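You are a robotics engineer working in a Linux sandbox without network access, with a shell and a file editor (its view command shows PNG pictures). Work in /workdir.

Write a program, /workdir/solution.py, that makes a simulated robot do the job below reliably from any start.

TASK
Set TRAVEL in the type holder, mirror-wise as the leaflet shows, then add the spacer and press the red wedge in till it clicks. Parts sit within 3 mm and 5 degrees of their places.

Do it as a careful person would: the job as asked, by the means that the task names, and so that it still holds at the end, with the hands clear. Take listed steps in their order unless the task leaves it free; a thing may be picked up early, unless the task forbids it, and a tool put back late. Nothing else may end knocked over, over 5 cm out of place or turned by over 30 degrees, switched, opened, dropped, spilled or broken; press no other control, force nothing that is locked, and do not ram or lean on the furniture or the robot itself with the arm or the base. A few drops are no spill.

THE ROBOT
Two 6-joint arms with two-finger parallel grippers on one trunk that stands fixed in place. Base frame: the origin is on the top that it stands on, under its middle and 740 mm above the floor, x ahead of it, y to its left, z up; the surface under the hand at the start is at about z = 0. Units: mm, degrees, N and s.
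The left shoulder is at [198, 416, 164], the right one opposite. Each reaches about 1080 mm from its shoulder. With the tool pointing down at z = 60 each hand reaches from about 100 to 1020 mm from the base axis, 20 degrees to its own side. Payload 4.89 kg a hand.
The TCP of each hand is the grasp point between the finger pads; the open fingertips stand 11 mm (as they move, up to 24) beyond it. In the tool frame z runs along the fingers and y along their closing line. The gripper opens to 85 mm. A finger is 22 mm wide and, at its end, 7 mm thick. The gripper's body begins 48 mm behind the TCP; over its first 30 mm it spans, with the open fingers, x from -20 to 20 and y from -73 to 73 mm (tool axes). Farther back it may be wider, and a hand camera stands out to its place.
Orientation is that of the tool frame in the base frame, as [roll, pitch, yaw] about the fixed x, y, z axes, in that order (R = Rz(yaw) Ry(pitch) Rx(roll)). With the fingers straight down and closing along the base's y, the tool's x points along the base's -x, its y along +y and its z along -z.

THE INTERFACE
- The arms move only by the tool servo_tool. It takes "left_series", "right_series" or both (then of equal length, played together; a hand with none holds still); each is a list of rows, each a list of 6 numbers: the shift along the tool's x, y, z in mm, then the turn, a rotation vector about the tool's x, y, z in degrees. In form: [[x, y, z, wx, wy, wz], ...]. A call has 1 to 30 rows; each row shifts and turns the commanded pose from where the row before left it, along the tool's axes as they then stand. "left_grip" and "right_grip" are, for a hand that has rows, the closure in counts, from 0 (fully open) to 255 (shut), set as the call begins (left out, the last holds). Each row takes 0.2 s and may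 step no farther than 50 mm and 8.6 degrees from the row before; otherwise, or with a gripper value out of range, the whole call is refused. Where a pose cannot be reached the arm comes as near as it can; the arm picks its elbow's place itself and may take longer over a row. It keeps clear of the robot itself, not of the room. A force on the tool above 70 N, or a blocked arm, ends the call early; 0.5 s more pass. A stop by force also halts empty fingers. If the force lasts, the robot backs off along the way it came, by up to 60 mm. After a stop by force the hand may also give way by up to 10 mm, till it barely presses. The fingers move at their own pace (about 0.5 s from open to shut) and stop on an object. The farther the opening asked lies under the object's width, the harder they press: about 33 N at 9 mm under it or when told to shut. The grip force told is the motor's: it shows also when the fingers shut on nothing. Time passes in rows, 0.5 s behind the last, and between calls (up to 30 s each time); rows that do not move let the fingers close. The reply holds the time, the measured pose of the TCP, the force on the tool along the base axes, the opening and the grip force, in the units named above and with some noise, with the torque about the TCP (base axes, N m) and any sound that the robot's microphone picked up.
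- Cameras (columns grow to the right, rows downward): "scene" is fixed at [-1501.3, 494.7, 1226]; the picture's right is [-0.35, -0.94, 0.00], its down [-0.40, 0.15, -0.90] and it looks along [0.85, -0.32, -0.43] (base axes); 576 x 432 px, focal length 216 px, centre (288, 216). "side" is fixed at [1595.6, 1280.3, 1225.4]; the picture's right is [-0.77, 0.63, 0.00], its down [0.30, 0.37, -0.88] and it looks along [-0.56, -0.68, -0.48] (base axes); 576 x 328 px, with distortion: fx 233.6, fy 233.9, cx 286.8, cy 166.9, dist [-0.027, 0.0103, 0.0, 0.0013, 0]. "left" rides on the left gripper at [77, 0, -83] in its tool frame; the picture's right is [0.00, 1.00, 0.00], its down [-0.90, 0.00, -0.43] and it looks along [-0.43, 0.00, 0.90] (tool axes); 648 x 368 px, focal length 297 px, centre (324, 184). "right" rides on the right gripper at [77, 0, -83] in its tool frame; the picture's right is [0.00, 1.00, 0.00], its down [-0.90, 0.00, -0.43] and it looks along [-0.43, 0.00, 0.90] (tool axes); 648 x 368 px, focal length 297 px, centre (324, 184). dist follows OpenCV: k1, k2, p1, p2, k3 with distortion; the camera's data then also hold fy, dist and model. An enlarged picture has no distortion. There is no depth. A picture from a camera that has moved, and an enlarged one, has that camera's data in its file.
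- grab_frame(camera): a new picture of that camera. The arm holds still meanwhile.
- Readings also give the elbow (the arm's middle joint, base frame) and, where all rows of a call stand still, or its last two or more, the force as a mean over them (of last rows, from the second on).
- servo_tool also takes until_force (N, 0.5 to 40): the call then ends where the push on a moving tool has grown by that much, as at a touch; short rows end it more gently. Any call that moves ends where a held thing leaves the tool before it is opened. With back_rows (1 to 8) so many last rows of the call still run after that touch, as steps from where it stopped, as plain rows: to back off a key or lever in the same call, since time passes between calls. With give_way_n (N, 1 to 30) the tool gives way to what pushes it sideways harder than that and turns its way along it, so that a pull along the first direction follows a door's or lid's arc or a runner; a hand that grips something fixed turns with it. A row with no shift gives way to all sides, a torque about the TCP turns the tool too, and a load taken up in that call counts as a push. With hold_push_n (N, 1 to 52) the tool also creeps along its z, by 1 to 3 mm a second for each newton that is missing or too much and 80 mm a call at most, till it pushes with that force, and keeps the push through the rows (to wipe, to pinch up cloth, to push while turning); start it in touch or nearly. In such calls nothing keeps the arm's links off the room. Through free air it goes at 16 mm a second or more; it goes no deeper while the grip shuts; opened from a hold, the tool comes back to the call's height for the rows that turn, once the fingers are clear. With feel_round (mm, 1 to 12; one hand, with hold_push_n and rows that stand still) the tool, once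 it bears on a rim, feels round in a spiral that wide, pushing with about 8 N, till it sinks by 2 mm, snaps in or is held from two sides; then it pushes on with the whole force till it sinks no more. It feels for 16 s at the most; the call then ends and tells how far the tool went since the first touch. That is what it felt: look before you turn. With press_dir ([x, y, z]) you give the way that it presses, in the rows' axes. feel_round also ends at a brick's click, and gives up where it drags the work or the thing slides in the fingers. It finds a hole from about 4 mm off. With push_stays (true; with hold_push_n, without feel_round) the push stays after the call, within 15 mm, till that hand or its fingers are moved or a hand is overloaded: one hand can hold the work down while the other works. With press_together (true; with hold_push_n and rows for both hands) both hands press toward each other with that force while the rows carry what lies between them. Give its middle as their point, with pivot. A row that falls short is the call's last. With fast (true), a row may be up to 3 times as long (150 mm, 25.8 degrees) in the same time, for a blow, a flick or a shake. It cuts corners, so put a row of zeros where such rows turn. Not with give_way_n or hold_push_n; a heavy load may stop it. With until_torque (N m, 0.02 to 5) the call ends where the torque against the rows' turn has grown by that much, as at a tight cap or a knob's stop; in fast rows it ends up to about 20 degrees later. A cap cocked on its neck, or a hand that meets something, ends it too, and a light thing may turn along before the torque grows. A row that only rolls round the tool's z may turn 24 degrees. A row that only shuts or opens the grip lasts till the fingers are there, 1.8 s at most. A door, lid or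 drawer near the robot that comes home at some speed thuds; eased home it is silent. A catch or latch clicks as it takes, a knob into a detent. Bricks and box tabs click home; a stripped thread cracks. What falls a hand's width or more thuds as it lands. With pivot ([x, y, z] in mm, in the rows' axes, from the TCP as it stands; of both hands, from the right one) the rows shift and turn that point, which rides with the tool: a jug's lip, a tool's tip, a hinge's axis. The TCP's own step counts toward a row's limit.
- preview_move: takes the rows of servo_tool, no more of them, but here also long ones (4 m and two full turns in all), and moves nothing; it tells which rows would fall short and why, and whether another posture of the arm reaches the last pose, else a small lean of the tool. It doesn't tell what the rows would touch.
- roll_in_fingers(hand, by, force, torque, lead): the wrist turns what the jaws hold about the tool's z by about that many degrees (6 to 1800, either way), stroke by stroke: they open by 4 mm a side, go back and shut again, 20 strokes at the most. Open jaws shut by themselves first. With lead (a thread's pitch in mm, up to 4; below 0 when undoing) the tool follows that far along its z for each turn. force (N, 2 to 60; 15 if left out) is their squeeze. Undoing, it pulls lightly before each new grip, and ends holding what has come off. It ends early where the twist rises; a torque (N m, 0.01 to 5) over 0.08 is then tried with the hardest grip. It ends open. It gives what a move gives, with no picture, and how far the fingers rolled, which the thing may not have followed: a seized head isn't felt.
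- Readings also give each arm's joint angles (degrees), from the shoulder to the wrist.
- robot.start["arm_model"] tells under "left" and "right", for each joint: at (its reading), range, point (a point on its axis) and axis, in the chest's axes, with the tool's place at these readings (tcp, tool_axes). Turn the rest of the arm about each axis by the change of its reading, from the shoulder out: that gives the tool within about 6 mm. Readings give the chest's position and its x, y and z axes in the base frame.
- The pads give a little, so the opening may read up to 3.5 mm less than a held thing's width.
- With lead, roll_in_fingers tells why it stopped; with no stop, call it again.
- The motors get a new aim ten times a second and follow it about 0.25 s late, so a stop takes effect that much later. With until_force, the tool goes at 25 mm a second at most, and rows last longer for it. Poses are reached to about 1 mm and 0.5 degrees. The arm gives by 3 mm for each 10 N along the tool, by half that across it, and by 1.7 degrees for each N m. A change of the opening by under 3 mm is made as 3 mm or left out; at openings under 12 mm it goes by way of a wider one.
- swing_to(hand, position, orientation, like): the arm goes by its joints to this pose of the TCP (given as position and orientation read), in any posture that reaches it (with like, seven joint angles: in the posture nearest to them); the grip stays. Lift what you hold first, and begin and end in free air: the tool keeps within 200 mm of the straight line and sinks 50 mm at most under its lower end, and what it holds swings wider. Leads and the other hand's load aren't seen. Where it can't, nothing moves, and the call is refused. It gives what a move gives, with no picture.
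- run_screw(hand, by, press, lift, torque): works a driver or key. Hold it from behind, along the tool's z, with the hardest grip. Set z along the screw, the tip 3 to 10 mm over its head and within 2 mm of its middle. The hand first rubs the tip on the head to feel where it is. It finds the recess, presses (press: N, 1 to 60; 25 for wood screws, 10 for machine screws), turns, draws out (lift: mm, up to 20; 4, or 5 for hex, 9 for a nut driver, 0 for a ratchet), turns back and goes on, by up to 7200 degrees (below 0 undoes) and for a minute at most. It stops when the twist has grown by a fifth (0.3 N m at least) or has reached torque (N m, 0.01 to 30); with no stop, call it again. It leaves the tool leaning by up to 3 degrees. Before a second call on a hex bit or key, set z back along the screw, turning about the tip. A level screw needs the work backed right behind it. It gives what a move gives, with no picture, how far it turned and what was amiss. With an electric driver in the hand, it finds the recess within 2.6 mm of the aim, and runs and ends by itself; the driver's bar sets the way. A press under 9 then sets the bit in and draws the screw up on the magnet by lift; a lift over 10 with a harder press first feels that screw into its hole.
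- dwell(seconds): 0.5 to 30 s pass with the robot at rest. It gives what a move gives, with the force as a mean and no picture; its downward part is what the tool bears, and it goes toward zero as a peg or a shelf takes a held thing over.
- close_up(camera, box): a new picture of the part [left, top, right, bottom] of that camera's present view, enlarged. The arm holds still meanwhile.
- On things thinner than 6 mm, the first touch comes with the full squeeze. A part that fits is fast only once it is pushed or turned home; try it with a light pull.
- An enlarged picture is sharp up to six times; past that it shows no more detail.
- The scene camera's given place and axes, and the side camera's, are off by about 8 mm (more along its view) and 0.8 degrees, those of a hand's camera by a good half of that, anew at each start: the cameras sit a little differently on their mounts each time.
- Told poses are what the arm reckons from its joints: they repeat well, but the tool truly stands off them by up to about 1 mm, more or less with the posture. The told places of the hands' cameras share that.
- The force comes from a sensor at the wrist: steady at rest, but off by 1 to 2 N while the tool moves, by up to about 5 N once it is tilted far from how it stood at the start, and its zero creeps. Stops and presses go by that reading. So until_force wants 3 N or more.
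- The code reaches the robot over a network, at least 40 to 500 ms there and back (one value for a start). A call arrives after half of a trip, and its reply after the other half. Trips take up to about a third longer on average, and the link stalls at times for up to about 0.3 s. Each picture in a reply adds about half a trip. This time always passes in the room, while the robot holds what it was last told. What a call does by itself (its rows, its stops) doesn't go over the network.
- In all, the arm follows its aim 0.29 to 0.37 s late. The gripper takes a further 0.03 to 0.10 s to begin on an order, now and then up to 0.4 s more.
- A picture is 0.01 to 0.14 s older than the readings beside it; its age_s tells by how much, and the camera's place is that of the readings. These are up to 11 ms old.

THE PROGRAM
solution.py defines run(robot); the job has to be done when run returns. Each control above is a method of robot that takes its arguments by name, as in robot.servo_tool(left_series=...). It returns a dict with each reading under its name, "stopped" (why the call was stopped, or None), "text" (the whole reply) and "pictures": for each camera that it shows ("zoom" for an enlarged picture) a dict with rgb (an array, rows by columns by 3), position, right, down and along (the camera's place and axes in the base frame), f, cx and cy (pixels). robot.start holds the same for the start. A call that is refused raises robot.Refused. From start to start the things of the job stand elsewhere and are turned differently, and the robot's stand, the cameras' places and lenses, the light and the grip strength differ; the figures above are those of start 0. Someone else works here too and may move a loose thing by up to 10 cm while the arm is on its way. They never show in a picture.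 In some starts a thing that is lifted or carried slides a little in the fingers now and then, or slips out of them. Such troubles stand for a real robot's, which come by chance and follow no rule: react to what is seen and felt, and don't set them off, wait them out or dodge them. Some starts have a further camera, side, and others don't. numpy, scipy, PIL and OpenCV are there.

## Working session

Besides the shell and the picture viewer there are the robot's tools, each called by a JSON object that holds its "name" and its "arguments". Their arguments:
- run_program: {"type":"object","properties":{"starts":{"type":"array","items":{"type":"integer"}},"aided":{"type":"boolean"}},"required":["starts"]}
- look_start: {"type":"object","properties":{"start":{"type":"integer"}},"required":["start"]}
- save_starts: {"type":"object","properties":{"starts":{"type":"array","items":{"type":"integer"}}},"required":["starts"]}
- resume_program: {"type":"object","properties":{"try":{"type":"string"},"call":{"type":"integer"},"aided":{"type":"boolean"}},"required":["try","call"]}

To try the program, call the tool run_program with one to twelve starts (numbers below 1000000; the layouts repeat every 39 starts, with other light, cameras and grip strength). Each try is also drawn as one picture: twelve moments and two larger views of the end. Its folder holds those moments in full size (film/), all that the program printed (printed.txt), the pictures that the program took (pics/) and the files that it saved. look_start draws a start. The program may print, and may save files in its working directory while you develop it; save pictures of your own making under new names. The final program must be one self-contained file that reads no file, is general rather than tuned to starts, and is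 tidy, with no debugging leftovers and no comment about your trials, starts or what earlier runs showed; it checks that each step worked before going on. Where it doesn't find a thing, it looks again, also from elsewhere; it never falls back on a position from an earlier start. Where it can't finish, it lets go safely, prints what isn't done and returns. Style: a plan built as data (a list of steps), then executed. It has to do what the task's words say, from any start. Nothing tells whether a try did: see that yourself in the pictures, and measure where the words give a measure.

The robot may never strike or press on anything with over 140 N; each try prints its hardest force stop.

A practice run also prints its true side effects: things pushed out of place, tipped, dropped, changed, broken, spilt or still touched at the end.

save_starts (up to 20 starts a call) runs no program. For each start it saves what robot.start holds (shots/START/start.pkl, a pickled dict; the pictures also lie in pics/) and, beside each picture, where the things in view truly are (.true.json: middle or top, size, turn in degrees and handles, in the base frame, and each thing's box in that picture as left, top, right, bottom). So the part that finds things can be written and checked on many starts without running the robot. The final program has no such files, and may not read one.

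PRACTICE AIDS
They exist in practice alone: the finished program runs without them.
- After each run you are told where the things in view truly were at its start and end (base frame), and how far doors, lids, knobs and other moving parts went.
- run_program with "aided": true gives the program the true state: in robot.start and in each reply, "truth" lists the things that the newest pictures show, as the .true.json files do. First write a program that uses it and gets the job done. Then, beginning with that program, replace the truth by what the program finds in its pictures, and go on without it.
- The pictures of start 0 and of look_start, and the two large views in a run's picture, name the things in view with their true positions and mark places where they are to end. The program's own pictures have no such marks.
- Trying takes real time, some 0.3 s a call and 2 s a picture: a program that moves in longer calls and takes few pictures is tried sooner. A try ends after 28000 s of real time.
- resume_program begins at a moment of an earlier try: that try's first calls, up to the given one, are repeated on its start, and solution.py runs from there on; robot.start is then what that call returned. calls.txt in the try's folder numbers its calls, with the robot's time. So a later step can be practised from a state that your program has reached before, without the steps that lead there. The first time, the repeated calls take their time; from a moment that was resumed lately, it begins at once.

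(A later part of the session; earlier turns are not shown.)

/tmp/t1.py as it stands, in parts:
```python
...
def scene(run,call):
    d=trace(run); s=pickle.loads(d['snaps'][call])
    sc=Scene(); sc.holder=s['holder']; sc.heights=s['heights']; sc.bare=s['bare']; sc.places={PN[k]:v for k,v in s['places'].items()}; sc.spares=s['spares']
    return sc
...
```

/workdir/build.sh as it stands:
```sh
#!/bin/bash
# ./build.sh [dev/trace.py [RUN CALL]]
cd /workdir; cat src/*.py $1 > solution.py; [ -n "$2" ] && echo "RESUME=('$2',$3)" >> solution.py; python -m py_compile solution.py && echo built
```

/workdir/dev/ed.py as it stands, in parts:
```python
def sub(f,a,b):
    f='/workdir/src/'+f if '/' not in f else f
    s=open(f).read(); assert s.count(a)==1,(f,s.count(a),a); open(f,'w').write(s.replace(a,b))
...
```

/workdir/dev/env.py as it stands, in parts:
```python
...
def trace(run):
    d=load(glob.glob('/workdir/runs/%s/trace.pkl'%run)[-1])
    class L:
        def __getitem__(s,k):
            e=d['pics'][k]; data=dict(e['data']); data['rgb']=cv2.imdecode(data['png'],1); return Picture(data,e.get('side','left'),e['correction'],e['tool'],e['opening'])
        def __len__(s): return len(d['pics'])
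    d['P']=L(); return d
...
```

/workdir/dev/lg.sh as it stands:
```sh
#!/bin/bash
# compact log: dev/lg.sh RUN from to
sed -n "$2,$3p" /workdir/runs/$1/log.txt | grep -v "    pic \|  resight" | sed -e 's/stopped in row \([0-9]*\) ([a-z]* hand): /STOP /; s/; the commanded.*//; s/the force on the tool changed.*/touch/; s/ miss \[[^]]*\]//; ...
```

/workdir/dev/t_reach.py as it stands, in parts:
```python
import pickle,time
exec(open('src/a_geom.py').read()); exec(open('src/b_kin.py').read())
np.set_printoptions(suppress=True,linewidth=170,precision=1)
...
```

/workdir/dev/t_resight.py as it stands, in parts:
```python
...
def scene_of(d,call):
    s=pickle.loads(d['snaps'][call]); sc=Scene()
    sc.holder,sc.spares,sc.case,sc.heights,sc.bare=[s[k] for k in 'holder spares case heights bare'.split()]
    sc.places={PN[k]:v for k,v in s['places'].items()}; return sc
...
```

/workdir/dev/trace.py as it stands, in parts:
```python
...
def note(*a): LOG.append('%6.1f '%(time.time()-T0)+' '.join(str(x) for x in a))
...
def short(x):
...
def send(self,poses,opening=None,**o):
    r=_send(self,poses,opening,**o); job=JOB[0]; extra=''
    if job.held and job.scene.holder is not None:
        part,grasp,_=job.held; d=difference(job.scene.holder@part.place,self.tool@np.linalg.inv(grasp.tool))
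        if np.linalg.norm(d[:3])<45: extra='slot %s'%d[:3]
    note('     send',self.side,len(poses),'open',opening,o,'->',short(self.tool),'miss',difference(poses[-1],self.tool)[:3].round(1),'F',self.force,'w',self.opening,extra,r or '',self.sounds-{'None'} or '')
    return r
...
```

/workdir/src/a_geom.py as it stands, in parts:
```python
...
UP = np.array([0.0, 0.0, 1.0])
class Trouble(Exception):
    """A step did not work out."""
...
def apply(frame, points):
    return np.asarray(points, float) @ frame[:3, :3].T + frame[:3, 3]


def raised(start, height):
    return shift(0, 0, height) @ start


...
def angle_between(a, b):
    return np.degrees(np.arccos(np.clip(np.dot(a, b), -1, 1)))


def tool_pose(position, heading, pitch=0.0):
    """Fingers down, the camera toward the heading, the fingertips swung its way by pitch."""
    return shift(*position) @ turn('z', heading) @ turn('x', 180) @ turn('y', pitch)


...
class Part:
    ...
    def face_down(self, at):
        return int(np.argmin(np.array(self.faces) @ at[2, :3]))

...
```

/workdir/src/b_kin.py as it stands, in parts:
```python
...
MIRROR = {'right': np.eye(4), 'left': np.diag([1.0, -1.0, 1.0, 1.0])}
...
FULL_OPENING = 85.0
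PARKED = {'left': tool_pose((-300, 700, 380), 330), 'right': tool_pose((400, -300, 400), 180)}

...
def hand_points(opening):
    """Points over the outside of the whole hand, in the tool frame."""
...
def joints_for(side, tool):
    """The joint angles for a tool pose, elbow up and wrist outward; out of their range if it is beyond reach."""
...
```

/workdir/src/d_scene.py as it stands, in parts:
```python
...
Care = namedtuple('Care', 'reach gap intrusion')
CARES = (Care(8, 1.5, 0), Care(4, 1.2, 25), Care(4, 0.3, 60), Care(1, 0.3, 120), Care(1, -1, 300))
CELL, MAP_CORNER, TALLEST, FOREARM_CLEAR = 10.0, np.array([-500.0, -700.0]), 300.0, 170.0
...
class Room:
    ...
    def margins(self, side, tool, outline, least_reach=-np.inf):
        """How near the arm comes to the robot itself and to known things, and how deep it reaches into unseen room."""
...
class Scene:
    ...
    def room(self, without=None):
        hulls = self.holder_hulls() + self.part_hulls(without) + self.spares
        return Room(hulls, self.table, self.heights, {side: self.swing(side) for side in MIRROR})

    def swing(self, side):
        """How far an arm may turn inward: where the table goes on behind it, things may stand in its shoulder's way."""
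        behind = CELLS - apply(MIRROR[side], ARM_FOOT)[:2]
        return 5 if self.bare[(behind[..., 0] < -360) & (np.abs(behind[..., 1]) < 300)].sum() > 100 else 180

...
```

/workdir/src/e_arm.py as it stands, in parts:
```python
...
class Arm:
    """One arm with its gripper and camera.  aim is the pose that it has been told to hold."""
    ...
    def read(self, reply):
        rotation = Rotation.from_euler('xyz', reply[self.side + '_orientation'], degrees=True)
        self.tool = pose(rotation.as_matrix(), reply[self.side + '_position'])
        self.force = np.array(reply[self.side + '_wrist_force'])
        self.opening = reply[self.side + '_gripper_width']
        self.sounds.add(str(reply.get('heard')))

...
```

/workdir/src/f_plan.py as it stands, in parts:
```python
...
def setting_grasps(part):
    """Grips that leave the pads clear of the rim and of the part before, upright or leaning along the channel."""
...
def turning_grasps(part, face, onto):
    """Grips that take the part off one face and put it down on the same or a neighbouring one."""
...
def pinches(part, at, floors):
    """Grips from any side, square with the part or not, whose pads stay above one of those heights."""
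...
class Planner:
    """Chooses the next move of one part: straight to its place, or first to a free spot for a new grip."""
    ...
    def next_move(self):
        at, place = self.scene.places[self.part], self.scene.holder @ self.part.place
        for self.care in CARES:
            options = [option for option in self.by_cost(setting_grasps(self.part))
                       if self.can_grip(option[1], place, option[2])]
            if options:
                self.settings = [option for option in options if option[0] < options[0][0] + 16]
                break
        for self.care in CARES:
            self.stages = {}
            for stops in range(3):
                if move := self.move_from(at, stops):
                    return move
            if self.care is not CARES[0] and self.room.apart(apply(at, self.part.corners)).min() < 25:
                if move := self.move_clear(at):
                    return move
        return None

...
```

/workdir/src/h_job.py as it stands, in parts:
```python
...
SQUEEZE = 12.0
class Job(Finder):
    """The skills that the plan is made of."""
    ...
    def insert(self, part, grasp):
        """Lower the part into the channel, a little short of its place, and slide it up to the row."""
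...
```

```bash
cd /workdir && cp /tmp/t.py dev/t_parts.py && cat > /tmp/t.py <<'E'
exec(open('/workdir/dev/t_parts.py').read().split("if __name__=='__main__':\n  d=")[0])
d=trace('033_start1'); sc=scene_of(d,236); part=PN['wedge']; at=E([80.6,262.1,8],[-90,0,-82.6]); sc.places[part]=at
P=Planner(sc,part,'left',[]); print(sc.swing('right'),apply(at,part.middle),P.spots)
res=[]
for g in list(pinches(part,at,[1.5]))+[g for o in range(6) for g in turning_grasps(part,part.face_down(at),o)]:
    for s in MIRROR:
        mm=np.array([P.room.margins(s,raised(at@g.tool,h),hand_points(round(g.width+8))) for h in (0,50)])
        t=at@g.tool
        res.append((mm[:,0].min(),mm[:,1].min(),mm[:,2].max(),s,g.cost,g.width,angle_between(t[:3,2],-UP),t))
for r in sorted(res,key=lambda r:-r[0])[:14]: print(np.round(r[:3]),r[3],np.round(r[4:7]),parts(r[3],r[7],int(r[5]+8)))
P.room.swings['right']=180
res=[]
for g in [g for o in range(6) for g in turning_grasps(part,part.face_down(at),o)]:
    for s in ['right']:
        mm=np.array([P.room.margins(s,raised(at@g.tool,h),hand_points(round(g.width+8))) for h in (0,50)])
        t=at@g.tool
        res.append((mm[:,0].min(),mm[:,1].min(),mm[:,2].max(),s,g.cost,g.width,angle_between(t[:3,2],-UP),t))
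for r in sorted(res,key=lambda r:-r[0])[:5]: print(np.round(r[:3]),r[3],np.round(r[4:7]),parts(r[3],r[7],int(r[5]+8)))
from PIL import Image
m([np.array(Image.open(f).convert('RGB').resize((864,648))) for f in ('runs/033_start1/pics/000_scene.png','runs/033_start37/pics/000_scene.png')],2)
E
python /tmp/t.py; dev/lg.sh 033_start1 472 492
```

```text
5 [ 91.51 263.52   8.  ] [array([180., 260.]), array([ 90., 140.]), array([110., 250.]), array([210., 330.]), array([ 50., 200.]), array([190., -40.]), array([ 20., 130.]), array([ 40., 270.])]
[  66.    4. -304.] left [61. 22. 45.] [ 59.   5. 141. 103. 107. -17.] own 66 (36,0) other 179 (27,6) hand 71 210 fa 93 up 77
[  62.    3. -303.] left [61. 22. 45.] [ 59.   5. 141. 103. 107. 163.] own 66 (36,0) other 179 (27,6) hand 88 210 fa 93 up 62
[  59.    3. -303.] left [45. 22. 30.] [ 54.  -9. 150. 113. 104. 155.] own 63 (36,0) other 246 (27,6) hand 80 272 fa 90 up 77
[  59.    3. -303.] left [45. 22. 45.] [ 58.   4. 142. 104. 107. 162.] own 59 (36,0) other 185 (27,6) hand 81 217 fa 92 up 66
[  59.    4. -304.] left [45. 22. 45.] [ 58.   4. 142. 104. 107. -18.] own 59 (36,0) other 185 (27,6) hand 64 217 fa 92 up 70
[  58.    3. -303.] left [22. 22. 45.] [ 58.   4. 142. 104. 107. 162.] own 58 (36,0) other 186 (27,6) hand 81 218 fa 91 up 67
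[  58.    3. -303.] left [22. 22. 45.] [ 58.   4. 142. 104. 107. -18.] own 58 (36,0) other 186 (27,6) hand 64 218 fa 91 up 70
[  58.    3. -303.] left [38. 24. 45.] [ 54.   4. 142. 103. 105. -15.] own 58 (36,0) other 197 (27,6) hand 59 227 fa 92 up 70
[  58.    3. -303.] left [38. 24. 45.] [ 54.   4. 142. 103. 105. 165.] own 58 (36,0) other 197 (27,6) hand 81 227 fa 92 up 71
[  58.    3. -138.] left [37. 23. 45.] [ 62.   4. 143. 105. 109. -21.] own 58 (36,0) other 181 (27,6) hand 65 214 fa 86 up 67
[  55.    3. -303.] left [150.  20.  45.] [ 85.   1. 149. 117. 123. -40.] own 58 (36,0) other 258 (27,6) hand 67 283 fa 59 up 56
[  55.    3. -303.] left [150.  20.  45.] [ 85.   1. 149. 117. 123. -40.] own 58 (36,0) other 258 (27,6) hand 67 283 fa 59 up 56
[  55.    3. -303.] left [150.  20.  45.] [ 85.   1. 149. 117. 123. 140.] own 58 (36,0) other 258 (27,6) hand 69 283 fa 59 up 56
[  55.    3. -303.] left [150.  20.  45.] [ 85.   1. 149. 117. 123. 140.] own 58 (36,0) other 258 (27,6) hand 69 283 fa 59 up 56
[  55.    3. -303.] right [24. 22. 15.] [ 73.  32. 104. 151.  84. -23.] own 246 (26,12) other 56 (36,0) hand 336 65 fa 57 up 55
[  51.    3. -303.] right [20. 22. 15.] [ 74.  33. 104. 150.  84. -23.] own 248 (26,12) other 52 (36,0) hand 337 61 fa 60 up 51
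[  46.    4. -304.] right [15. 22. 15.] [ 74.  33. 103. 150.  84. -23.] own 249 (26,12) other 47 (36,0) hand 338 56 fa 63 up 46
[  41.    5. -305.] right [20. 22. 15.] [ 74.  34. 102. 149.  84. -23.] own 250 (26,13) other 42 (36,0) hand 340 52 fa 66 up 41
[  38.    6. -306.] right [24. 22. 15.] [ 74.  34. 101. 149.  84. -23.] own 251 (26,13) other 39 (36,0) hand 341 48 fa 69 up 38
 388.0 STEP set the wedge call 227
 388.0 advance wedge
 388.8 next_move -> [left,[178.4 184.4 2 ][-0 -77.1 28.6],G([17.9 0 33.4][180 38.5 0 ] w17 c39),[90 140 -0.2][0 0 30]]
 388.8 pick wedge [178.4 184.4 2 ][-0 -77.1 28.6] G([17.9 0 33.4][180 38.5 0 ] w17 c39)
 391.4 send left 15 open 25.0 -> [153.5 170.5 76.1][179.6 -38.8 28.7] F [-1.1 0.1 2.3] w 25.3 
 392.1 confirms pic84 wedge Fit([178.9 184.3 1.8][0 -77.1 28.7] 1.00 72) True 
 392.8 send left 2 -> [154.5 171 57.2][-179.7 -38.7 28.7] F [-1.2 0.1 3.5] w 25.3 
 394.1 send left 7 {'uf': 5} -> [154 170.1 26.3][-179.7 -38.6 28.7] F [-0.9 -0.1 2.4] w 25.3 
 395.0 send left 1 open 5.0 -> [154 170.1 26.3][-179.7 -38.6 28.7] F [-0.6 -0.3 2.3] w 17.2 
 396.6 send left 6 -> [153.7 170.7 77.2][179.7 -38.8 28.6] F [-0.7 0.6 2 ] w 17.2 
 396.6 put_down wedge G([17.9 0 33.4][180 38.5 0 ] w17 c39) [90 140 -0.2][0 0 30]
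 400.6 send left 24 -> [105.3 148.9 83 ][179.9 38.6 29.8] F [0.5 0.2 -1.8] w 4.4 STOP the held thing left the tool
 400.6 TROUBLE set the wedge STOP the held thing left the tool
 400.6 STEP recover call 234
 400.6 recover 
 400.6 lose wedge [105.3 148.9 83 ] [178.89 184.28 1.82]
 401.3 send left 1 open 24.0 -> [105.4 149 83 ][179.8 38.6 29.8] F [0.5 -0.2 -2.3] w 23.5 
 401.9 send left 2 -> [105.6 149 110.1][179.8 38.5 29.8] F [1.3 -0.7 -1.9] w 23.5 
 401.9 STEP set the wedge call 236
```

View /tmp/m0.png

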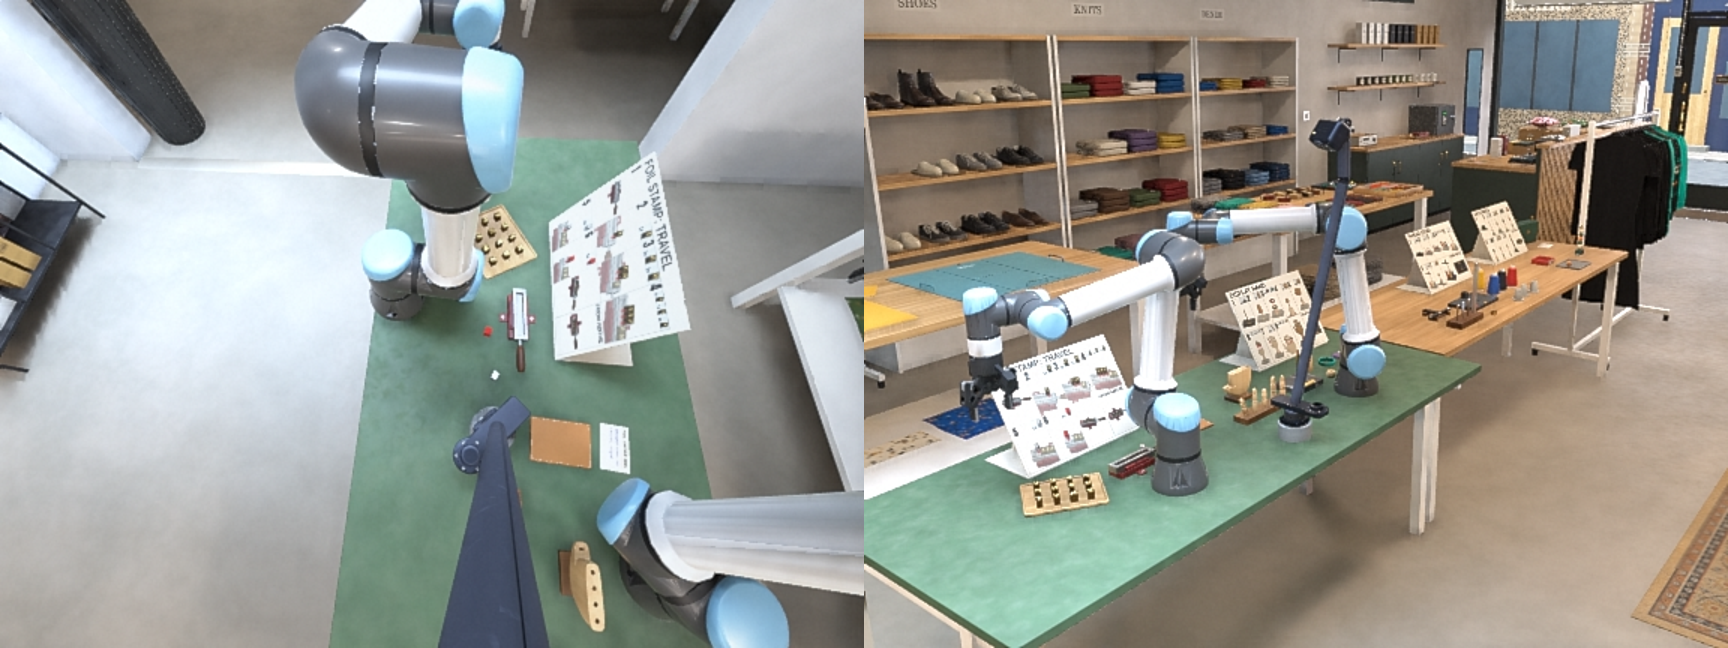

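```bash
cd /workdir && python - <<'E'
import sys; sys.path.insert(0,'dev')
from ed import *
sub('f_plan.py','for stops in range(3):','for stops in range(4):')
sub('b_kin.py',"tool_pose((-300, 700, 380), 330)","tool_pose((-335, 650, 380), 338)")
sub('d_scene.py',"CARES = (Care(8, 1.5, 0), Care(4, 1.2, 25), Care(4, 0.3, 60), Care(1, 0.3, 120), Care(1, -1, 300))",
"CARES = (Care(8, 1.5, 0), Care(4, 1.2, 25), Care(1, 0.3, 60), Care(-3, 0.3, 60), Care(-7, 0.3, 120), Care(-12, -1, 300))")
E
cat > /tmp/t.py <<'E'
exec(open('/workdir/dev/t_parts.py').read().split("if __name__=='__main__':\n  d=")[0])
print(joints_for('left',PARKED['left']))
d=trace('033_start1'); sc=scene_of(d,236); part=PN['wedge']; at=E([80.6,262.1,8],[-90,0,-82.6]); sc.places[part]=at
t=time.time(); P=Planner(sc,part,'left',[]); mv=P.next_move(); print(mv.side,mv.grasp.cost,mv.goal,P.care,time.time()-t)
d=trace('033_start37'); H=d['holder']
for nm in ('L','spacer','wedge'):
    part=PN[nm]; place=H@part.place
    for g in setting_grasps(part)[8::2]:
        for h in (0,36): print(nm,int(g.cost),h,parts('right',raised(place@g.tool,h)))
E
python /tmp/t.py; sed -n 1,30p dev/t_map.py
```

```text
[-166.84   -7.21   91.88   84.68   90.     -8.84]
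left 30.0 [[ -0.5   -0.    -0.87 199.53]
 [  0.87  -0.    -0.5  -34.5 ]
 [  0.    -1.     0.     8.34]
 [  0.     0.     0.     1.  ]] Care(reach=8, gap=1.5, intrusion=0) 4.979520797729492
L 0 0 [ 71.  73.  15.  88.  90. 161.] own 316 (26,13) other 4 (33,5) hand 439 8 fa 114 up 21
L 0 36 [ 71.  77.   0.  77.  90. 161.] own 318 (26,13) other -3 (33,5) hand 425 6 fa 150 up 32
L 10 0 [ 70.  61.  41. 112.  87. 161.] own 305 (26,13) other 7 (33,4) hand 428 14 fa 95 up 17
L 10 36 [ 70.  60.  38. 108.  87. 161.] own 307 (26,13) other -0 (33,4) hand 432 13 fa 131 up 29
L 20 0 [ 69.  56.  56. 130.  83. 161.] own 295 (26,13) other 9 (33,4) hand 402 14 fa 68 up 11
L 20 36 [ 69.  54.  54. 127.  83. 161.] own 296 (26,13) other 1 (33,4) hand 407 14 fa 104 up 28
L 32 0 [ 68.  53.  66. 147.  79. 161.] own 286 (26,13) other 10 (33,2) hand 376 18 fa 46 up 11
L 32 36 [ 68.  51.  65. 144.  79. 161.] own 287 (26,13) other 4 (33,4) hand 381 16 fa 71 up 21
L 46 0 [ 67.  53.  73. 164.  76. 162.] own 280 (26,13) other 9 (33,2) hand 350 21 fa 69 up 11
L 46 36 [ 67.  50.  72. 161.  76. 162.] own 280 (26,13) other 7 (33,4) hand 354 20 fa 69 up 18
spacer 26 0 [ 70.  58.  51. 128.  83. 161.] own 298 (26,13) other 8 (33,4) hand 407 14 fa 68 up 13
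spacer 26 36 [ 70.  56.  49. 124.  83. 161.] own 299 (26,13) other -0 (33,4) hand 412 13 fa 104 up 28
spacer 40 0 [ 69.  55.  62. 146.  80. 161.] own 289 (26,13) other 10 (33,4) hand 381 15 fa 36 up 11
spacer 40 36 [ 69.  53.  61. 142.  80. 161.] own 290 (26,13) other 1 (33,4) hand 386 13 fa 71 up 23
wedge 0 0 [ 72.  80.   0.  80.  90. 162.] own 318 (26,13) other -3 (31,5) hand 449 3 fa 111 up 28
wedge 0 36 [ 72.  78.   0.  78.  90. 162.] own 318 (26,13) other -11 (33,5) hand 450 1 fa 144 up 37
wedge 10 0 [ 71.  67.  29. 106.  87. 161.] own 311 (26,13) other -0 (33,5) hand 438 4 fa 95 up 21
wedge 10 36 [ 71.  66.  25. 101.  87. 161.] own 313 (26,13) other -8 (33,5) hand 442 3 fa 131 up 34
wedge 20 0 [ 70.  60.  47. 126.  83. 161.] own 301 (26,13) other 4 (33,5) hand 411 9 fa 68 up 16
wedge 20 36 [ 70.  58.  45. 122.  83. 161.] own 302 (26,13) other -4 (33,5) hand 416 8 fa 104 up 28
wedge 30 0 [ 69.  57.  59. 144.  80. 162.] own 292 (26,13) other 9 (33,4) hand 385 15 fa 35 up 13
wedge 30 36 [ 69.  55.  58. 141.  80. 162.] own 293 (26,13) other -0 (33,4) hand 390 12 fa 71 up 25
wedge 45 0 [ 68.  56.  66. 161.  76. 163.] own 286 (26,13) other 13 (33,4) hand 359 17 fa 49 up 11
wedge 45 36 [ 68.  54.  66. 157.  76. 163.] own 286 (26,13) other 2 (33,4) hand 363 13 fa 49 up 18
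exec(open('/workdir/dev/t_resight.py').read().split("if __name__")[0])
import json
def truth(start):
    T={}
    for f in glob.glob('/workdir/shots/%d/pics/*.true.json'%start):
        for t in json.load(open(f))['things']: T.setdefault((t['name'],tuple(np.round(np.array(t.get('centre',t.get('top')))/8))),t)
    return list(T.values())
def remap(run):
    d=trace(run); call=sorted(d['snaps'])[2]; sc=scene_of(d,call); s=pickle.loads(d['snaps'][call])
    sc.pictures=[d['P'][n] for n in s['pictures']]; sc.chart(); return sc
if __name__=='__main__':
  for run in '028_start1 028_start19 028_start23 028_start24 028_start27 028_start35 025_start10 025_start32'.split():
    sc=remap(run); out=[]
    for t in truth(int(run.split('start')[1])):
        if 'foot_top_z' not in t or 'brass' in t['name']: continue
        x,y,_=t['centre']; top=t['foot_top_z'][1]
        if top<25 or t['foot_top_z'][0]<-20: continue
        c=np.round((np.array([x,y])-MAP_CORNER)/CELL).astype(int)
        if (c<0).any() or (c>=sc.heights.shape).any(): continue
        h=sc.heights[c[0],c[1]]
        if h<top-3 and not any(k in t['name'] for k in ('holder','wedge','cradle')): out.append('%s(%d,%d) %d<%d'%(t['name'],x,y,h,top))
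    print(run,(sc.heights<0).sum(),out)
```

```bash
cd /workdir && cat > dev/drop.py <<'E'


# ---- development: forced drops
_follow=Arm.follow; _carry=Job.carry; DROP=dict(on=False,n=0,rng=None)
def carry(self,at):
    if DROP['rng'] is None: DROP['rng']=np.random.default_rng(int(abs(self.scene.holder[0,3])*1e4))
    DROP['on']=DROP['n']<4 and DROP['rng'].random()<0.36 and not DROP.get('rec')
    try: return _carry(self,at)
    finally: DROP['on']=False
Job.carry=carry
def follow(self,poses,opening=None,touch=None):
    if DROP['on'] and len(poses)>1:
        DROP['on']=False; DROP['n']+=1; rng=DROP['rng']; part,grasp,_=JOB[0].held
        cut=int(np.clip(rng.choice([len(poses)-1,len(poses)-2,len(poses)-3,len(poses),0,1,rng.integers(len(poses))]),0,len(poses)))
        if cut: _follow(self,poses[:cut])
        note('FORCED DROP',part.name,cut,len(poses),short(self.tool)); print('forced',part.name,self.tool[:3,3].round())
        self.send(poses[cut:cut+3] or [self.aim],grasp.width+8); self.send([self.aim],grasp.narrowest-SQUEEZE)
        raise Trouble('dropped')
    return _follow(self,poses,opening,touch)
Arm.follow=follow
E
cat dev/trace.py dev/drop.py > dev/trace_drop.py; ./build.sh dev/trace_drop.py
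```

```text
built
```

{"name": "run_program", "arguments": {"starts": [2,4,5,6,8,9,11,37], "aided": true}}

```text
start 2: the program ran to its end; ended at 981 s after 425 calls; force stops 0; side effects: none; picture: runs/034_start2/film.png
truly, at the start (base frame, mm): brass letter t type middle [263.0, 558.0, 17.0], turned -84.0 degrees; brass letter r type middle [319.0, 437.0, 17.0], turned 96.0 degrees; brass letter a type middle [348.0, 567.0, 17.0], turned 96.0 degrees; brass letter v type middle [267.0, 516.0, 17.0], turned -84.0 degrees; brass letter e type middle [353.0, 525.0, 17.0], turned -84.0 degrees; brass letter l type middle [305.0, 562.0, 17.0], turned 6.0 degrees; passport cover middle [410.0, -15.0, 5.0], turned -94.0 degrees; foil order slip middle [535.0, -20.0, 0.0], turned -96.0 degrees; wooden palm middle [420.0, -263.0, 57.0], turned -90.0 degrees; palm block middle [420.0, -268.0, 15.0], turned -90.0 degrees; foil stamp leaflet middle [527.0, 393.0, 133.0], turned -89.0 degrees; finger block middle [285.0, -235.0, 10.0], turned -90.0 degrees
truly, at the end (base frame, mm): brass letter t type middle [320.0, 240.0, 38.0], turned -90.0 degrees; brass letter r type middle [320.0, 256.0, 38.0], turned -90.0 degrees; brass letter a type middle [320.0, 272.0, 38.0], turned -90.0 degrees; brass letter v type middle [320.0, 288.0, 38.0], turned -90.0 degrees; brass letter e type middle [320.0, 304.0, 38.0], turned -90.0 degrees; brass letter l type middle [320.0, 318.0, 38.0], turned -90.0 degrees; steel spacer middle [320.0, 331.0, 36.0], turned 90.0 degrees; red locking wedge middle [320.0, 346.0, 37.0], turned -90.0 degrees; brass letter y type middle [276.0, 432.0, 17.0], turned -84.0 degrees; brass letter k type middle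 [362.0, 442.0, 17.0], turned 6.0 degrees; brass letter w type middle [272.0, 474.0, 17.0], turned 96.0 degrees; brass letter p type middle [315.0, 479.0, 17.0], turned -84.0 degrees; foil stamp leaflet middle [527.0, 393.0, 133.0], turned -89.0 degrees; brass letter f type middle [357.0, 483.0, 17.0], turned -84.0 degrees; type case middle [312.0, 500.0, 6.0], turned -84.0 degrees; brass letter n type middle [310.0, 520.0, 17.0], turned -84.0 degrees
forced V [302. 468.  95.]
set the V: dropped
forced E [320. 312. 110.]
set the E: dropped
forced L [320. 329. 100.]
set the L: dropped
TRAVEL is set and the wedge has clicked in.
164 pics 707s swing 180

start 4: the program ran to its end; ended at 1094 s after 516 calls; force stops 0; side effects: none; picture: runs/034_start4/film.png
truly, at the start (base frame, mm): brass letter t type middle [368.0, 606.0, 17.0], turned -94.0 degrees; brass letter r type middle [403.0, 477.0, 17.0], turned 86.0 degrees; brass letter a type middle [454.0, 600.0, 17.0], turned 86.0 degrees; brass letter v type middle [366.0, 564.0, 17.0], turned -94.0 degrees; brass letter e type middle [452.0, 558.0, 17.0], turned -94.0 degrees; brass letter l type middle [411.0, 603.0, 17.0], turned -4.0 degrees; steel spacer middle [277.0, 369.0, 10.0], turned 116.0 degrees; red locking wedge middle [343.0, 149.0, 4.0], turned 116.0 degrees; passport cover middle [410.0, -15.0, 5.0], turned -94.0 degrees; wooden thumb middle [285.0, -139.0, 44.0], turned -90.0 degrees; foil order slip middle [535.0, -20.0, 0.0], turned -96.0 degrees; medium wooden finger middle [285.0, -189.0, 50.0], turned -90.0 degrees; foil stamp leaflet middle [614.0, 294.0, 133.0], turned -89.0 degrees; short wooden finger middle [285.0, -235.0, 42.0], turned -90.0 degrees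; wooden palm middle [420.0, -263.0, 57.0], turned -90.0 degrees; finger block middle [285.0, -235.0, 10.0], turned -90.0 degrees
truly, at the end (base frame, mm): brass letter t type middle [320.0, 240.0, 38.0], turned -90.0 degrees; brass letter r type middle [320.0, 256.0, 38.0], turned -90.0 degrees; brass letter a type middle [320.0, 272.0, 38.0], turned -90.0 degrees; brass letter v type middle [320.0, 288.0, 38.0], turned -90.0 degrees; brass letter e type middle [320.0, 304.0, 38.0], turned -90.0 degrees; brass letter l type middle [320.0, 318.0, 38.0], turned -90.0 degrees; steel spacer middle [320.0, 331.0, 36.0], turned -90.0 degrees; red locking wedge middle [320.0, 346.0, 37.0], turned -90.0 degrees; brass letter y type middle [360.0, 480.0, 17.0], turned -94.0 degrees; brass letter k type middle [446.0, 474.0, 17.0], turned -4.0 degrees; brass letter w type middle [363.0, 522.0, 17.0], turned 86.0 degrees; brass letter p type middle [406.0, 521.0, 17.0], turned -81.0 degrees; foil stamp leaflet middle [614.0, 294.0, 133.0], turned -89.0 degrees; brass letter f type middle [449.0, 516.0, 17.0], turned -94.0 degrees; type case middle [407.0, 540.0, 6.0], turned -94.0 degrees; brass letter n type middle [409.0, 561.0, 17.0], turned -94.0 degrees
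forced R [320. 263. 100.]
set the R: dropped
forced A [454. 597.  93.]
set the A: dropped
forced A [444. 480.  95.]
set the A: dropped
set the A: it has shifted
forced A [416. 489.  84.]
set the A: dropped
set the A: stopped in row 6 (left hand): the held thing left the tool; the commanded pose is now the measured one
set the wedge: it is no longer where it was
TRAVEL is set and the wedge has clicked in.
194 pics 1046s swing 180

start 5: the simulator could not run this start; take another

start 6: the program ran to its end; ended at 1167 s after 464 calls; force stops 0; side effects: none; picture: runs/034_start6/film.png
truly, at the start (base frame, mm): brass letter t type middle [286.0, 651.0, 17.0], turned -88.0 degrees; brass letter r type middle [334.0, 527.0, 17.0], turned 92.0 degrees; brass letter a type middle [372.0, 655.0, 17.0], turned 92.0 degrees; brass letter v type middle [287.0, 609.0, 17.0], turned -88.0 degrees; brass letter e type middle [373.0, 613.0, 17.0], turned -88.0 degrees; brass letter l type middle [329.0, 653.0, 17.0], turned 2.0 degrees; passport cover middle [410.0, 35.0, 5.0], turned -94.0 degrees; foil order slip middle [535.0, 30.0, 0.0], turned -96.0 degrees; wooden palm middle [420.0, -213.0, 57.0], turned -90.0 degrees; palm block middle [420.0, -218.0, 15.0], turned -90.0 degrees; finger block middle [285.0, -185.0, 10.0], turned -90.0 degrees; foil stamp leaflet middle [574.0, 381.0, 133.0], turned -99.0 degrees; brass letter n type middle [330.0, 611.0, 17.0], turned -88.0 degrees
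truly, at the end (base frame, mm): brass letter t type middle [320.0, 290.0, 38.0], turned -90.0 degrees; brass letter r type middle [320.0, 306.0, 38.0], turned -90.0 degrees; brass letter a type middle [320.0, 322.0, 38.0], turned -90.0 degrees; brass letter v type middle [320.0, 338.0, 38.0], turned -90.0 degrees; brass letter e type middle [320.0, 354.0, 38.0], turned -90.0 degrees; brass letter l type middle [320.0, 368.0, 38.0], turned -90.0 degrees; steel spacer middle [320.0, 381.0, 36.0], turned -90.0 degrees; red locking wedge middle [320.0, 396.0, 37.0], turned -90.0 degrees; brass letter y type middle [291.0, 525.0, 17.0], turned -88.0 degrees; brass letter k type middle [377.0, 529.0, 17.0], turned 2.0 degrees; foil stamp leaflet middle [574.0, 381.0, 133.0], turned -99.0 degrees; brass letter p type middle [332.0, 569.0, 17.0], turned -88.0 degrees; brass letter w type middle [289.0, 567.0, 17.0], turned 92.0 degrees; brass letter f type middle [375.0, 571.0, 17.0], turned -88.0 degrees; type case middle [331.0, 590.0, 6.0], turned -88.0 degrees; brass letter n type middle [330.0, 611.0, 17.0], turned -88.0 degrees
forced T [284. 655.  92.]
set the T: dropped
forced R [333. 523.  92.]
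set the R: dropped
forced A [359. 391.  98.]
set the A: dropped
forced A [207. 240.  88.]
set the A: dropped
TRAVEL is set and the wedge has clicked in.
173 pics 802s swing 180

start 8: the program ran to its end; ended at 1509 s after 666 calls; force stops 0; side effects: none; picture: runs/034_start8/film.png
truly, at the start (base frame, mm): brass letter t type middle [457.0, 347.0, 17.0], turned -153.0 degrees; brass letter r type middle [363.0, 252.0, 17.0], turned 27.0 degrees; brass letter a type middle [495.0, 271.0, 17.0], turned 27.0 degrees; brass letter v type middle [419.0, 329.0, 17.0], turned -153.0 degrees; brass letter e type middle [458.0, 252.0, 17.0], turned -153.0 degrees; brass letter l type middle [476.0, 309.0, 17.0], turned -63.0 degrees; steel spacer middle [167.0, 208.0, 10.0], turned 43.0 degrees; foil stamp leaflet middle [504.0, 13.0, 133.0], turned -133.0 degrees; brass letter w type middle [382.0, 310.0, 17.0], turned 27.0 degrees; brass letter n type middle [438.0, 290.0, 17.0], turned -153.0 degrees; brass letter p type middle [401.0, 271.0, 17.0], turned -153.0 degrees; type case middle [420.0, 281.0, 6.0], turned -153.0 degrees; brass letter y type middle [344.0, 291.0, 17.0], turned -153.0 degrees; brass letter f type middle [420.0, 233.0, 17.0], turned -153.0 degrees
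truly, at the end (base frame, mm): brass letter t type middle [219.0, 120.0, 38.0], turned -135.0 degrees; brass letter r type middle [230.0, 131.0, 38.0], turned -135.0 degrees; brass letter a type middle [242.0, 143.0, 38.0], turned -135.0 degrees; brass letter v type middle [253.0, 155.0, 38.0], turned -135.0 degrees; brass letter e type middle [264.0, 165.0, 38.0], turned -135.0 degrees; brass letter l type middle [274.0, 176.0, 38.0], turned -135.0 degrees; steel spacer middle [284.0, 185.0, 36.0], turned -135.0 degrees; red locking wedge middle [294.0, 195.0, 37.0], turned -135.0 degrees; brass letter k type middle [383.0, 214.0, 17.0], turned -63.0 degrees; brass letter y type middle [344.0, 291.0, 17.0], turned -153.0 degrees; brass letter f type middle [420.0, 233.0, 17.0], turned -153.0 degrees; brass letter p type middle [401.0, 271.0, 17.0], turned -153.0 degrees; brass letter w type middle [382.0, 310.0, 17.0], turned 27.0 degrees; type case middle [420.0, 281.0, 6.0], turned -153.0 degrees; brass letter n type middle [439.0, 290.0, 17.0], turned -153.0 degrees; foil stamp leaflet middle [504.0, 13.0, 133.0], turned -133.0 degrees
forced V [422. 330.  92.]
set the V: dropped
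set the L: stopped in row 6 (left hand): the held thing left the tool; the commanded pose is now the measured one
forced spacer [289. 192.  99.]
set the spacer: dropped
set the spacer: it did not stay as it was put
set the spacer: stopped in row 4 (left hand): the held thing left the tool; the commanded pose is now the measured one
set the spacer: not in place: E, L
forced spacer [110. 150. 150.]
set the spacer: dropped
TRAVEL is set and the wedge has clicked in.
269 pics 1106s swing 5

start 9: the program did not end by itself; ended at 746 s after 364 calls; force stops 0; side effects: none; picture: runs/034_start9/film.png
truly, at the start (base frame, mm): brass letter t type middle [271.0, 671.0, 17.0], turned -86.0 degrees; brass letter r type middle [322.0, 549.0, 17.0], turned 94.0 degrees; brass letter a type middle [356.0, 677.0, 17.0], turned 94.0 degrees; brass letter v type middle [273.0, 629.0, 17.0], turned -86.0 degrees; brass letter e type middle [359.0, 635.0, 17.0], turned -86.0 degrees; brass letter l type middle [314.0, 674.0, 17.0], turned 4.0 degrees; passport cover middle [410.0, 35.0, 5.0], turned -94.0 degrees; foil order slip middle [535.0, 30.0, 0.0], turned -96.0 degrees; wooden palm middle [420.0, -213.0, 57.0], turned -90.0 degrees; palm block middle [420.0, -218.0, 15.0], turned -90.0 degrees; finger block middle [285.0, -185.0, 10.0], turned -90.0 degrees; foil stamp leaflet middle [585.0, 372.0, 133.0], turned -92.0 degrees
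truly, at the end (base frame, mm): brass letter e type middle [320.0, 354.0, 38.0], turned -90.0 degrees; brass letter l type middle [320.0, 368.0, 38.0], turned -90.0 degrees; red locking wedge middle [287.0, -3.0, 4.0], turned 106.0 degrees; brass letter y type middle [279.0, 546.0, 17.0], turned -86.0 degrees; brass letter k type middle [365.0, 551.0, 17.0], turned 4.0 degrees; brass letter p type middle [319.0, 590.0, 17.0], turned -86.0 degrees; brass letter w type middle [276.0, 588.0, 17.0], turned 94.0 degrees; brass letter f type middle [362.0, 593.0, 17.0], turned -86.0 degrees; foil stamp leaflet middle [585.0, 372.0, 133.0], turned -92.0 degrees; type case middle [318.0, 611.0, 6.0], turned -86.0 degrees; brass letter n type middle [316.0, 632.0, 17.0], turned -86.0 degrees; wooden palm middle [420.0, -213.0, 57.0], turned -90.0 degrees; passport cover middle [410.0, 35.0, 5.0], turned -94.0 degrees; medium wooden finger middle [285.0, -277.0, 50.0], turned -90.0 degrees; long wooden finger middle [285.0, -231.0, 56.0], turned -90.0 degrees; short wooden finger middle [285.0, -185.0, 42.0], turned -90.0 degrees
set the T: stopped in row 13 (left hand): the held thing left the tool; the commanded pose is now the measured one
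forced T [360. 405.  83.]
set the T: dropped
forced T [211. 174.  79.]
set the T: dropped
forced T [287. 250.  95.]
set the T: dropped
set the L: stopped in row 6 (left hand): the held thing left the tool; the commanded pose is now the measured one

start 11: the program did not end by itself; ended at 826 s after 375 calls; force stops 0; side effects: none; picture: runs/034_start11/film.png
truly, at the start (base frame, mm): brass letter t type middle [378.0, 446.0, 17.0], turned -170.0 degrees; brass letter r type middle [262.0, 382.0, 17.0], turned 10.0 degrees; brass letter a type middle [393.0, 361.0, 17.0], turned 10.0 degrees; brass letter v type middle [337.0, 438.0, 17.0], turned -170.0 degrees; brass letter e type middle [352.0, 354.0, 17.0], turned -170.0 degrees; brass letter l type middle [386.0, 403.0, 17.0], turned -80.0 degrees; foil stamp leaflet middle [495.0, 55.0, 133.0], turned -150.0 degrees
truly, at the end (base frame, mm): brass letter a type middle [242.0, 143.0, 38.0], turned -135.0 degrees; brass letter v type middle [253.0, 154.0, 38.0], turned -135.0 degrees; brass letter e type middle [265.0, 165.0, 38.0], turned -135.0 degrees; brass letter l type middle [386.0, 403.0, 17.0], turned -80.0 degrees; red locking wedge middle [265.0, 88.0, 4.0], turned 116.0 degrees; brass letter k type middle [269.0, 339.0, 17.0], turned -80.0 degrees; brass letter f type middle [311.0, 346.0, 17.0], turned -170.0 degrees; brass letter p type middle [303.0, 389.0, 17.0], turned -170.0 degrees; foil stamp leaflet middle [495.0, 55.0, 133.0], turned -150.0 degrees; type case middle [324.0, 392.0, 6.0], turned -170.0 degrees; brass letter n type middle [345.0, 396.0, 17.0], turned -170.0 degrees; brass letter y type middle [254.0, 424.0, 17.0], turned -170.0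 degrees; brass letter w type middle [296.0, 431.0, 17.0], turned 10.0 degrees; passport cover middle [103.0, -124.0, 5.0], turned -139.0 degrees; foil order slip middle [187.0, -216.0, 0.0], turned -141.0 degrees
forced R [241. 145. 100.]
set the R: dropped
set the R: it is no longer where it was
set the R: it has shifted
forced V [259. 160. 100.]
set the V: dropped
forced E [273. 173.  98.]
set the E: dropped
forced E [269. 172. 112.]
set the E: dropped

start 37: the program ran to its end; ended at 1746 s after 759 calls; force stops 0; side effects: none; picture: runs/034_start37/film.png
truly, at the start (base frame, mm): brass letter t type middle [244.0, 727.0, 17.0], turned -123.0 degrees; brass letter r type middle [212.0, 598.0, 17.0], turned 57.0 degrees; brass letter a type middle [316.0, 681.0, 17.0], turned 57.0 degrees; brass letter v type middle [221.0, 692.0, 17.0], turned -123.0 degrees; brass letter e type middle [294.0, 645.0, 17.0], turned -123.0 degrees; brass letter l type middle [280.0, 704.0, 17.0], turned -33.0 degrees; steel spacer middle [276.0, 349.0, 10.0], turned -131.0 degrees; brass letter n type middle [257.0, 669.0, 17.0], turned -123.0 degrees; brass letter p type middle [235.0, 633.0, 17.0], turned -123.0 degrees; type case middle [246.0, 651.0, 6.0], turned -123.0 degrees; brass letter w type middle [199.0, 656.0, 17.0], turned 57.0 degrees; brass letter f type middle [271.0, 610.0, 17.0], turned -123.0 degrees; brass letter y type middle [176.0, 621.0, 17.0], turned -123.0 degrees; wooden palm middle [320.0, -113.0, 57.0], turned -90.0 degrees; brass letter k type middle [249.0, 575.0, 17.0], turned -33.0 degrees; foil order slip middle [435.0, 130.0, 0.0], turned -96.0 degrees
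truly, at the end (base frame, mm): brass letter t type middle [220.0, 390.0, 38.0], turned -90.0 degrees; brass letter r type middle [220.0, 406.0, 38.0], turned -90.0 degrees; brass letter a type middle [220.0, 422.0, 38.0], turned -90.0 degrees; brass letter v type middle [220.0, 438.0, 38.0], turned -90.0 degrees; brass letter e type middle [220.0, 454.0, 38.0], turned -90.0 degrees; brass letter l type middle [220.0, 468.0, 38.0], turned -90.0 degrees; steel spacer middle [220.0, 481.0, 36.0], turned 90.0 degrees; red locking wedge middle [220.0, 496.0, 37.0], turned -90.0 degrees; brass letter k type middle [249.0, 575.0, 17.0], turned -33.0 degrees; foil stamp leaflet middle [495.0, 439.0, 133.0], turned -89.0 degrees; brass letter f type middle [271.0, 610.0, 17.0], turned -123.0 degrees; brass letter p type middle [235.0, 633.0, 17.0], turned -123.0 degrees; brass letter y type middle [176.0, 621.0, 17.0], turned -123.0 degrees; brass letter w type middle [199.0, 656.0, 17.0], turned 57.0 degrees; type case middle [246.0, 651.0, 6.0], turned -123.0 degrees; brass letter n type middle [257.0, 669.0, 17.0], turned -123.0 degrees
forced T [219. 396.  98.]
set the T: dropped
forced T [235. 383. 146.]
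set the T: dropped
set the T: it is no longer where it was
set the T: the arm fell short of its aim
forced R [325. 268. 143.]
set the R: dropped
forced R [220. 413. 100.]
set the R: dropped
set the R: it has shifted
set the R: it has shifted
set the R: the arm cannot get there
set the spacer: it has shifted
press the wedge in till it clicks: the arm fell short of its aim
TRAVEL is set and the wedge has clicked in.
234 pics 1289s swing 180
```

```bash
cd /workdir; ls; wc -l src/*; ls runs | tail -20; ls -la runs/034_start9 runs/034_start11
```

```text
__pycache__
build.sh
dev
layouts.txt
pics
runs
shots
solution.py
src
start0
  274 src/a_geom.py
  148 src/b_kin.py
  428 src/c_vision.py
  146 src/d_scene.py
  159 src/e_arm.py
  186 src/f_plan.py
  222 src/g_look.py
  277 src/h_job.py
 1840 total
033_start0
033_start1
033_start10
033_start13
033_start20
033_start3
033_start32
033_start34
033_start36
033_start37
033_start38
033_start7
034_start11
034_start2
034_start37
034_start4
034_start5
034_start6
034_start8
034_start9
runs/034_start11:
total 1464
drwxr-xr-x   4 agent agent    4096 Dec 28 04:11 .
drwxr-xr-x 108 agent agent    4096 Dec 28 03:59 ..
-rw-r--r--   1 agent agent    8239 Jan  1  1970 calls.txt
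drwxr-xr-x   2 agent agent    4096 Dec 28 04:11 film
-rw-r--r--   1 agent agent 1353796 Jan  1  1970 film.png
drwxr-xr-x   2 agent agent   12288 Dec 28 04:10 pics
-rw-r--r--   1 agent agent     246 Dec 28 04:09 printed.txt
-rw-r--r--   1 agent agent   99917 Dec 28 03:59 solution.py

runs/034_start9:
total 1504
drwxr-xr-x   4 agent agent    4096 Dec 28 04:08 .
drwxr-xr-x 108 agent agent    4096 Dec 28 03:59 ..
-rw-r--r--   1 agent agent    8007 Jan  1  1970 calls.txt
drwxr-xr-x   2 agent agent    4096 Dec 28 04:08 film
-rw-r--r--   1 agent agent 1398427 Jan  1  1970 film.png
drwxr-xr-x   2 agent agent   12288 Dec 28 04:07 pics
-rw-r--r--   1 agent agent     364 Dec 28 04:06 printed.txt
-rw-r--r--   1 agent agent   99917 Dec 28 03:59 solution.py
```

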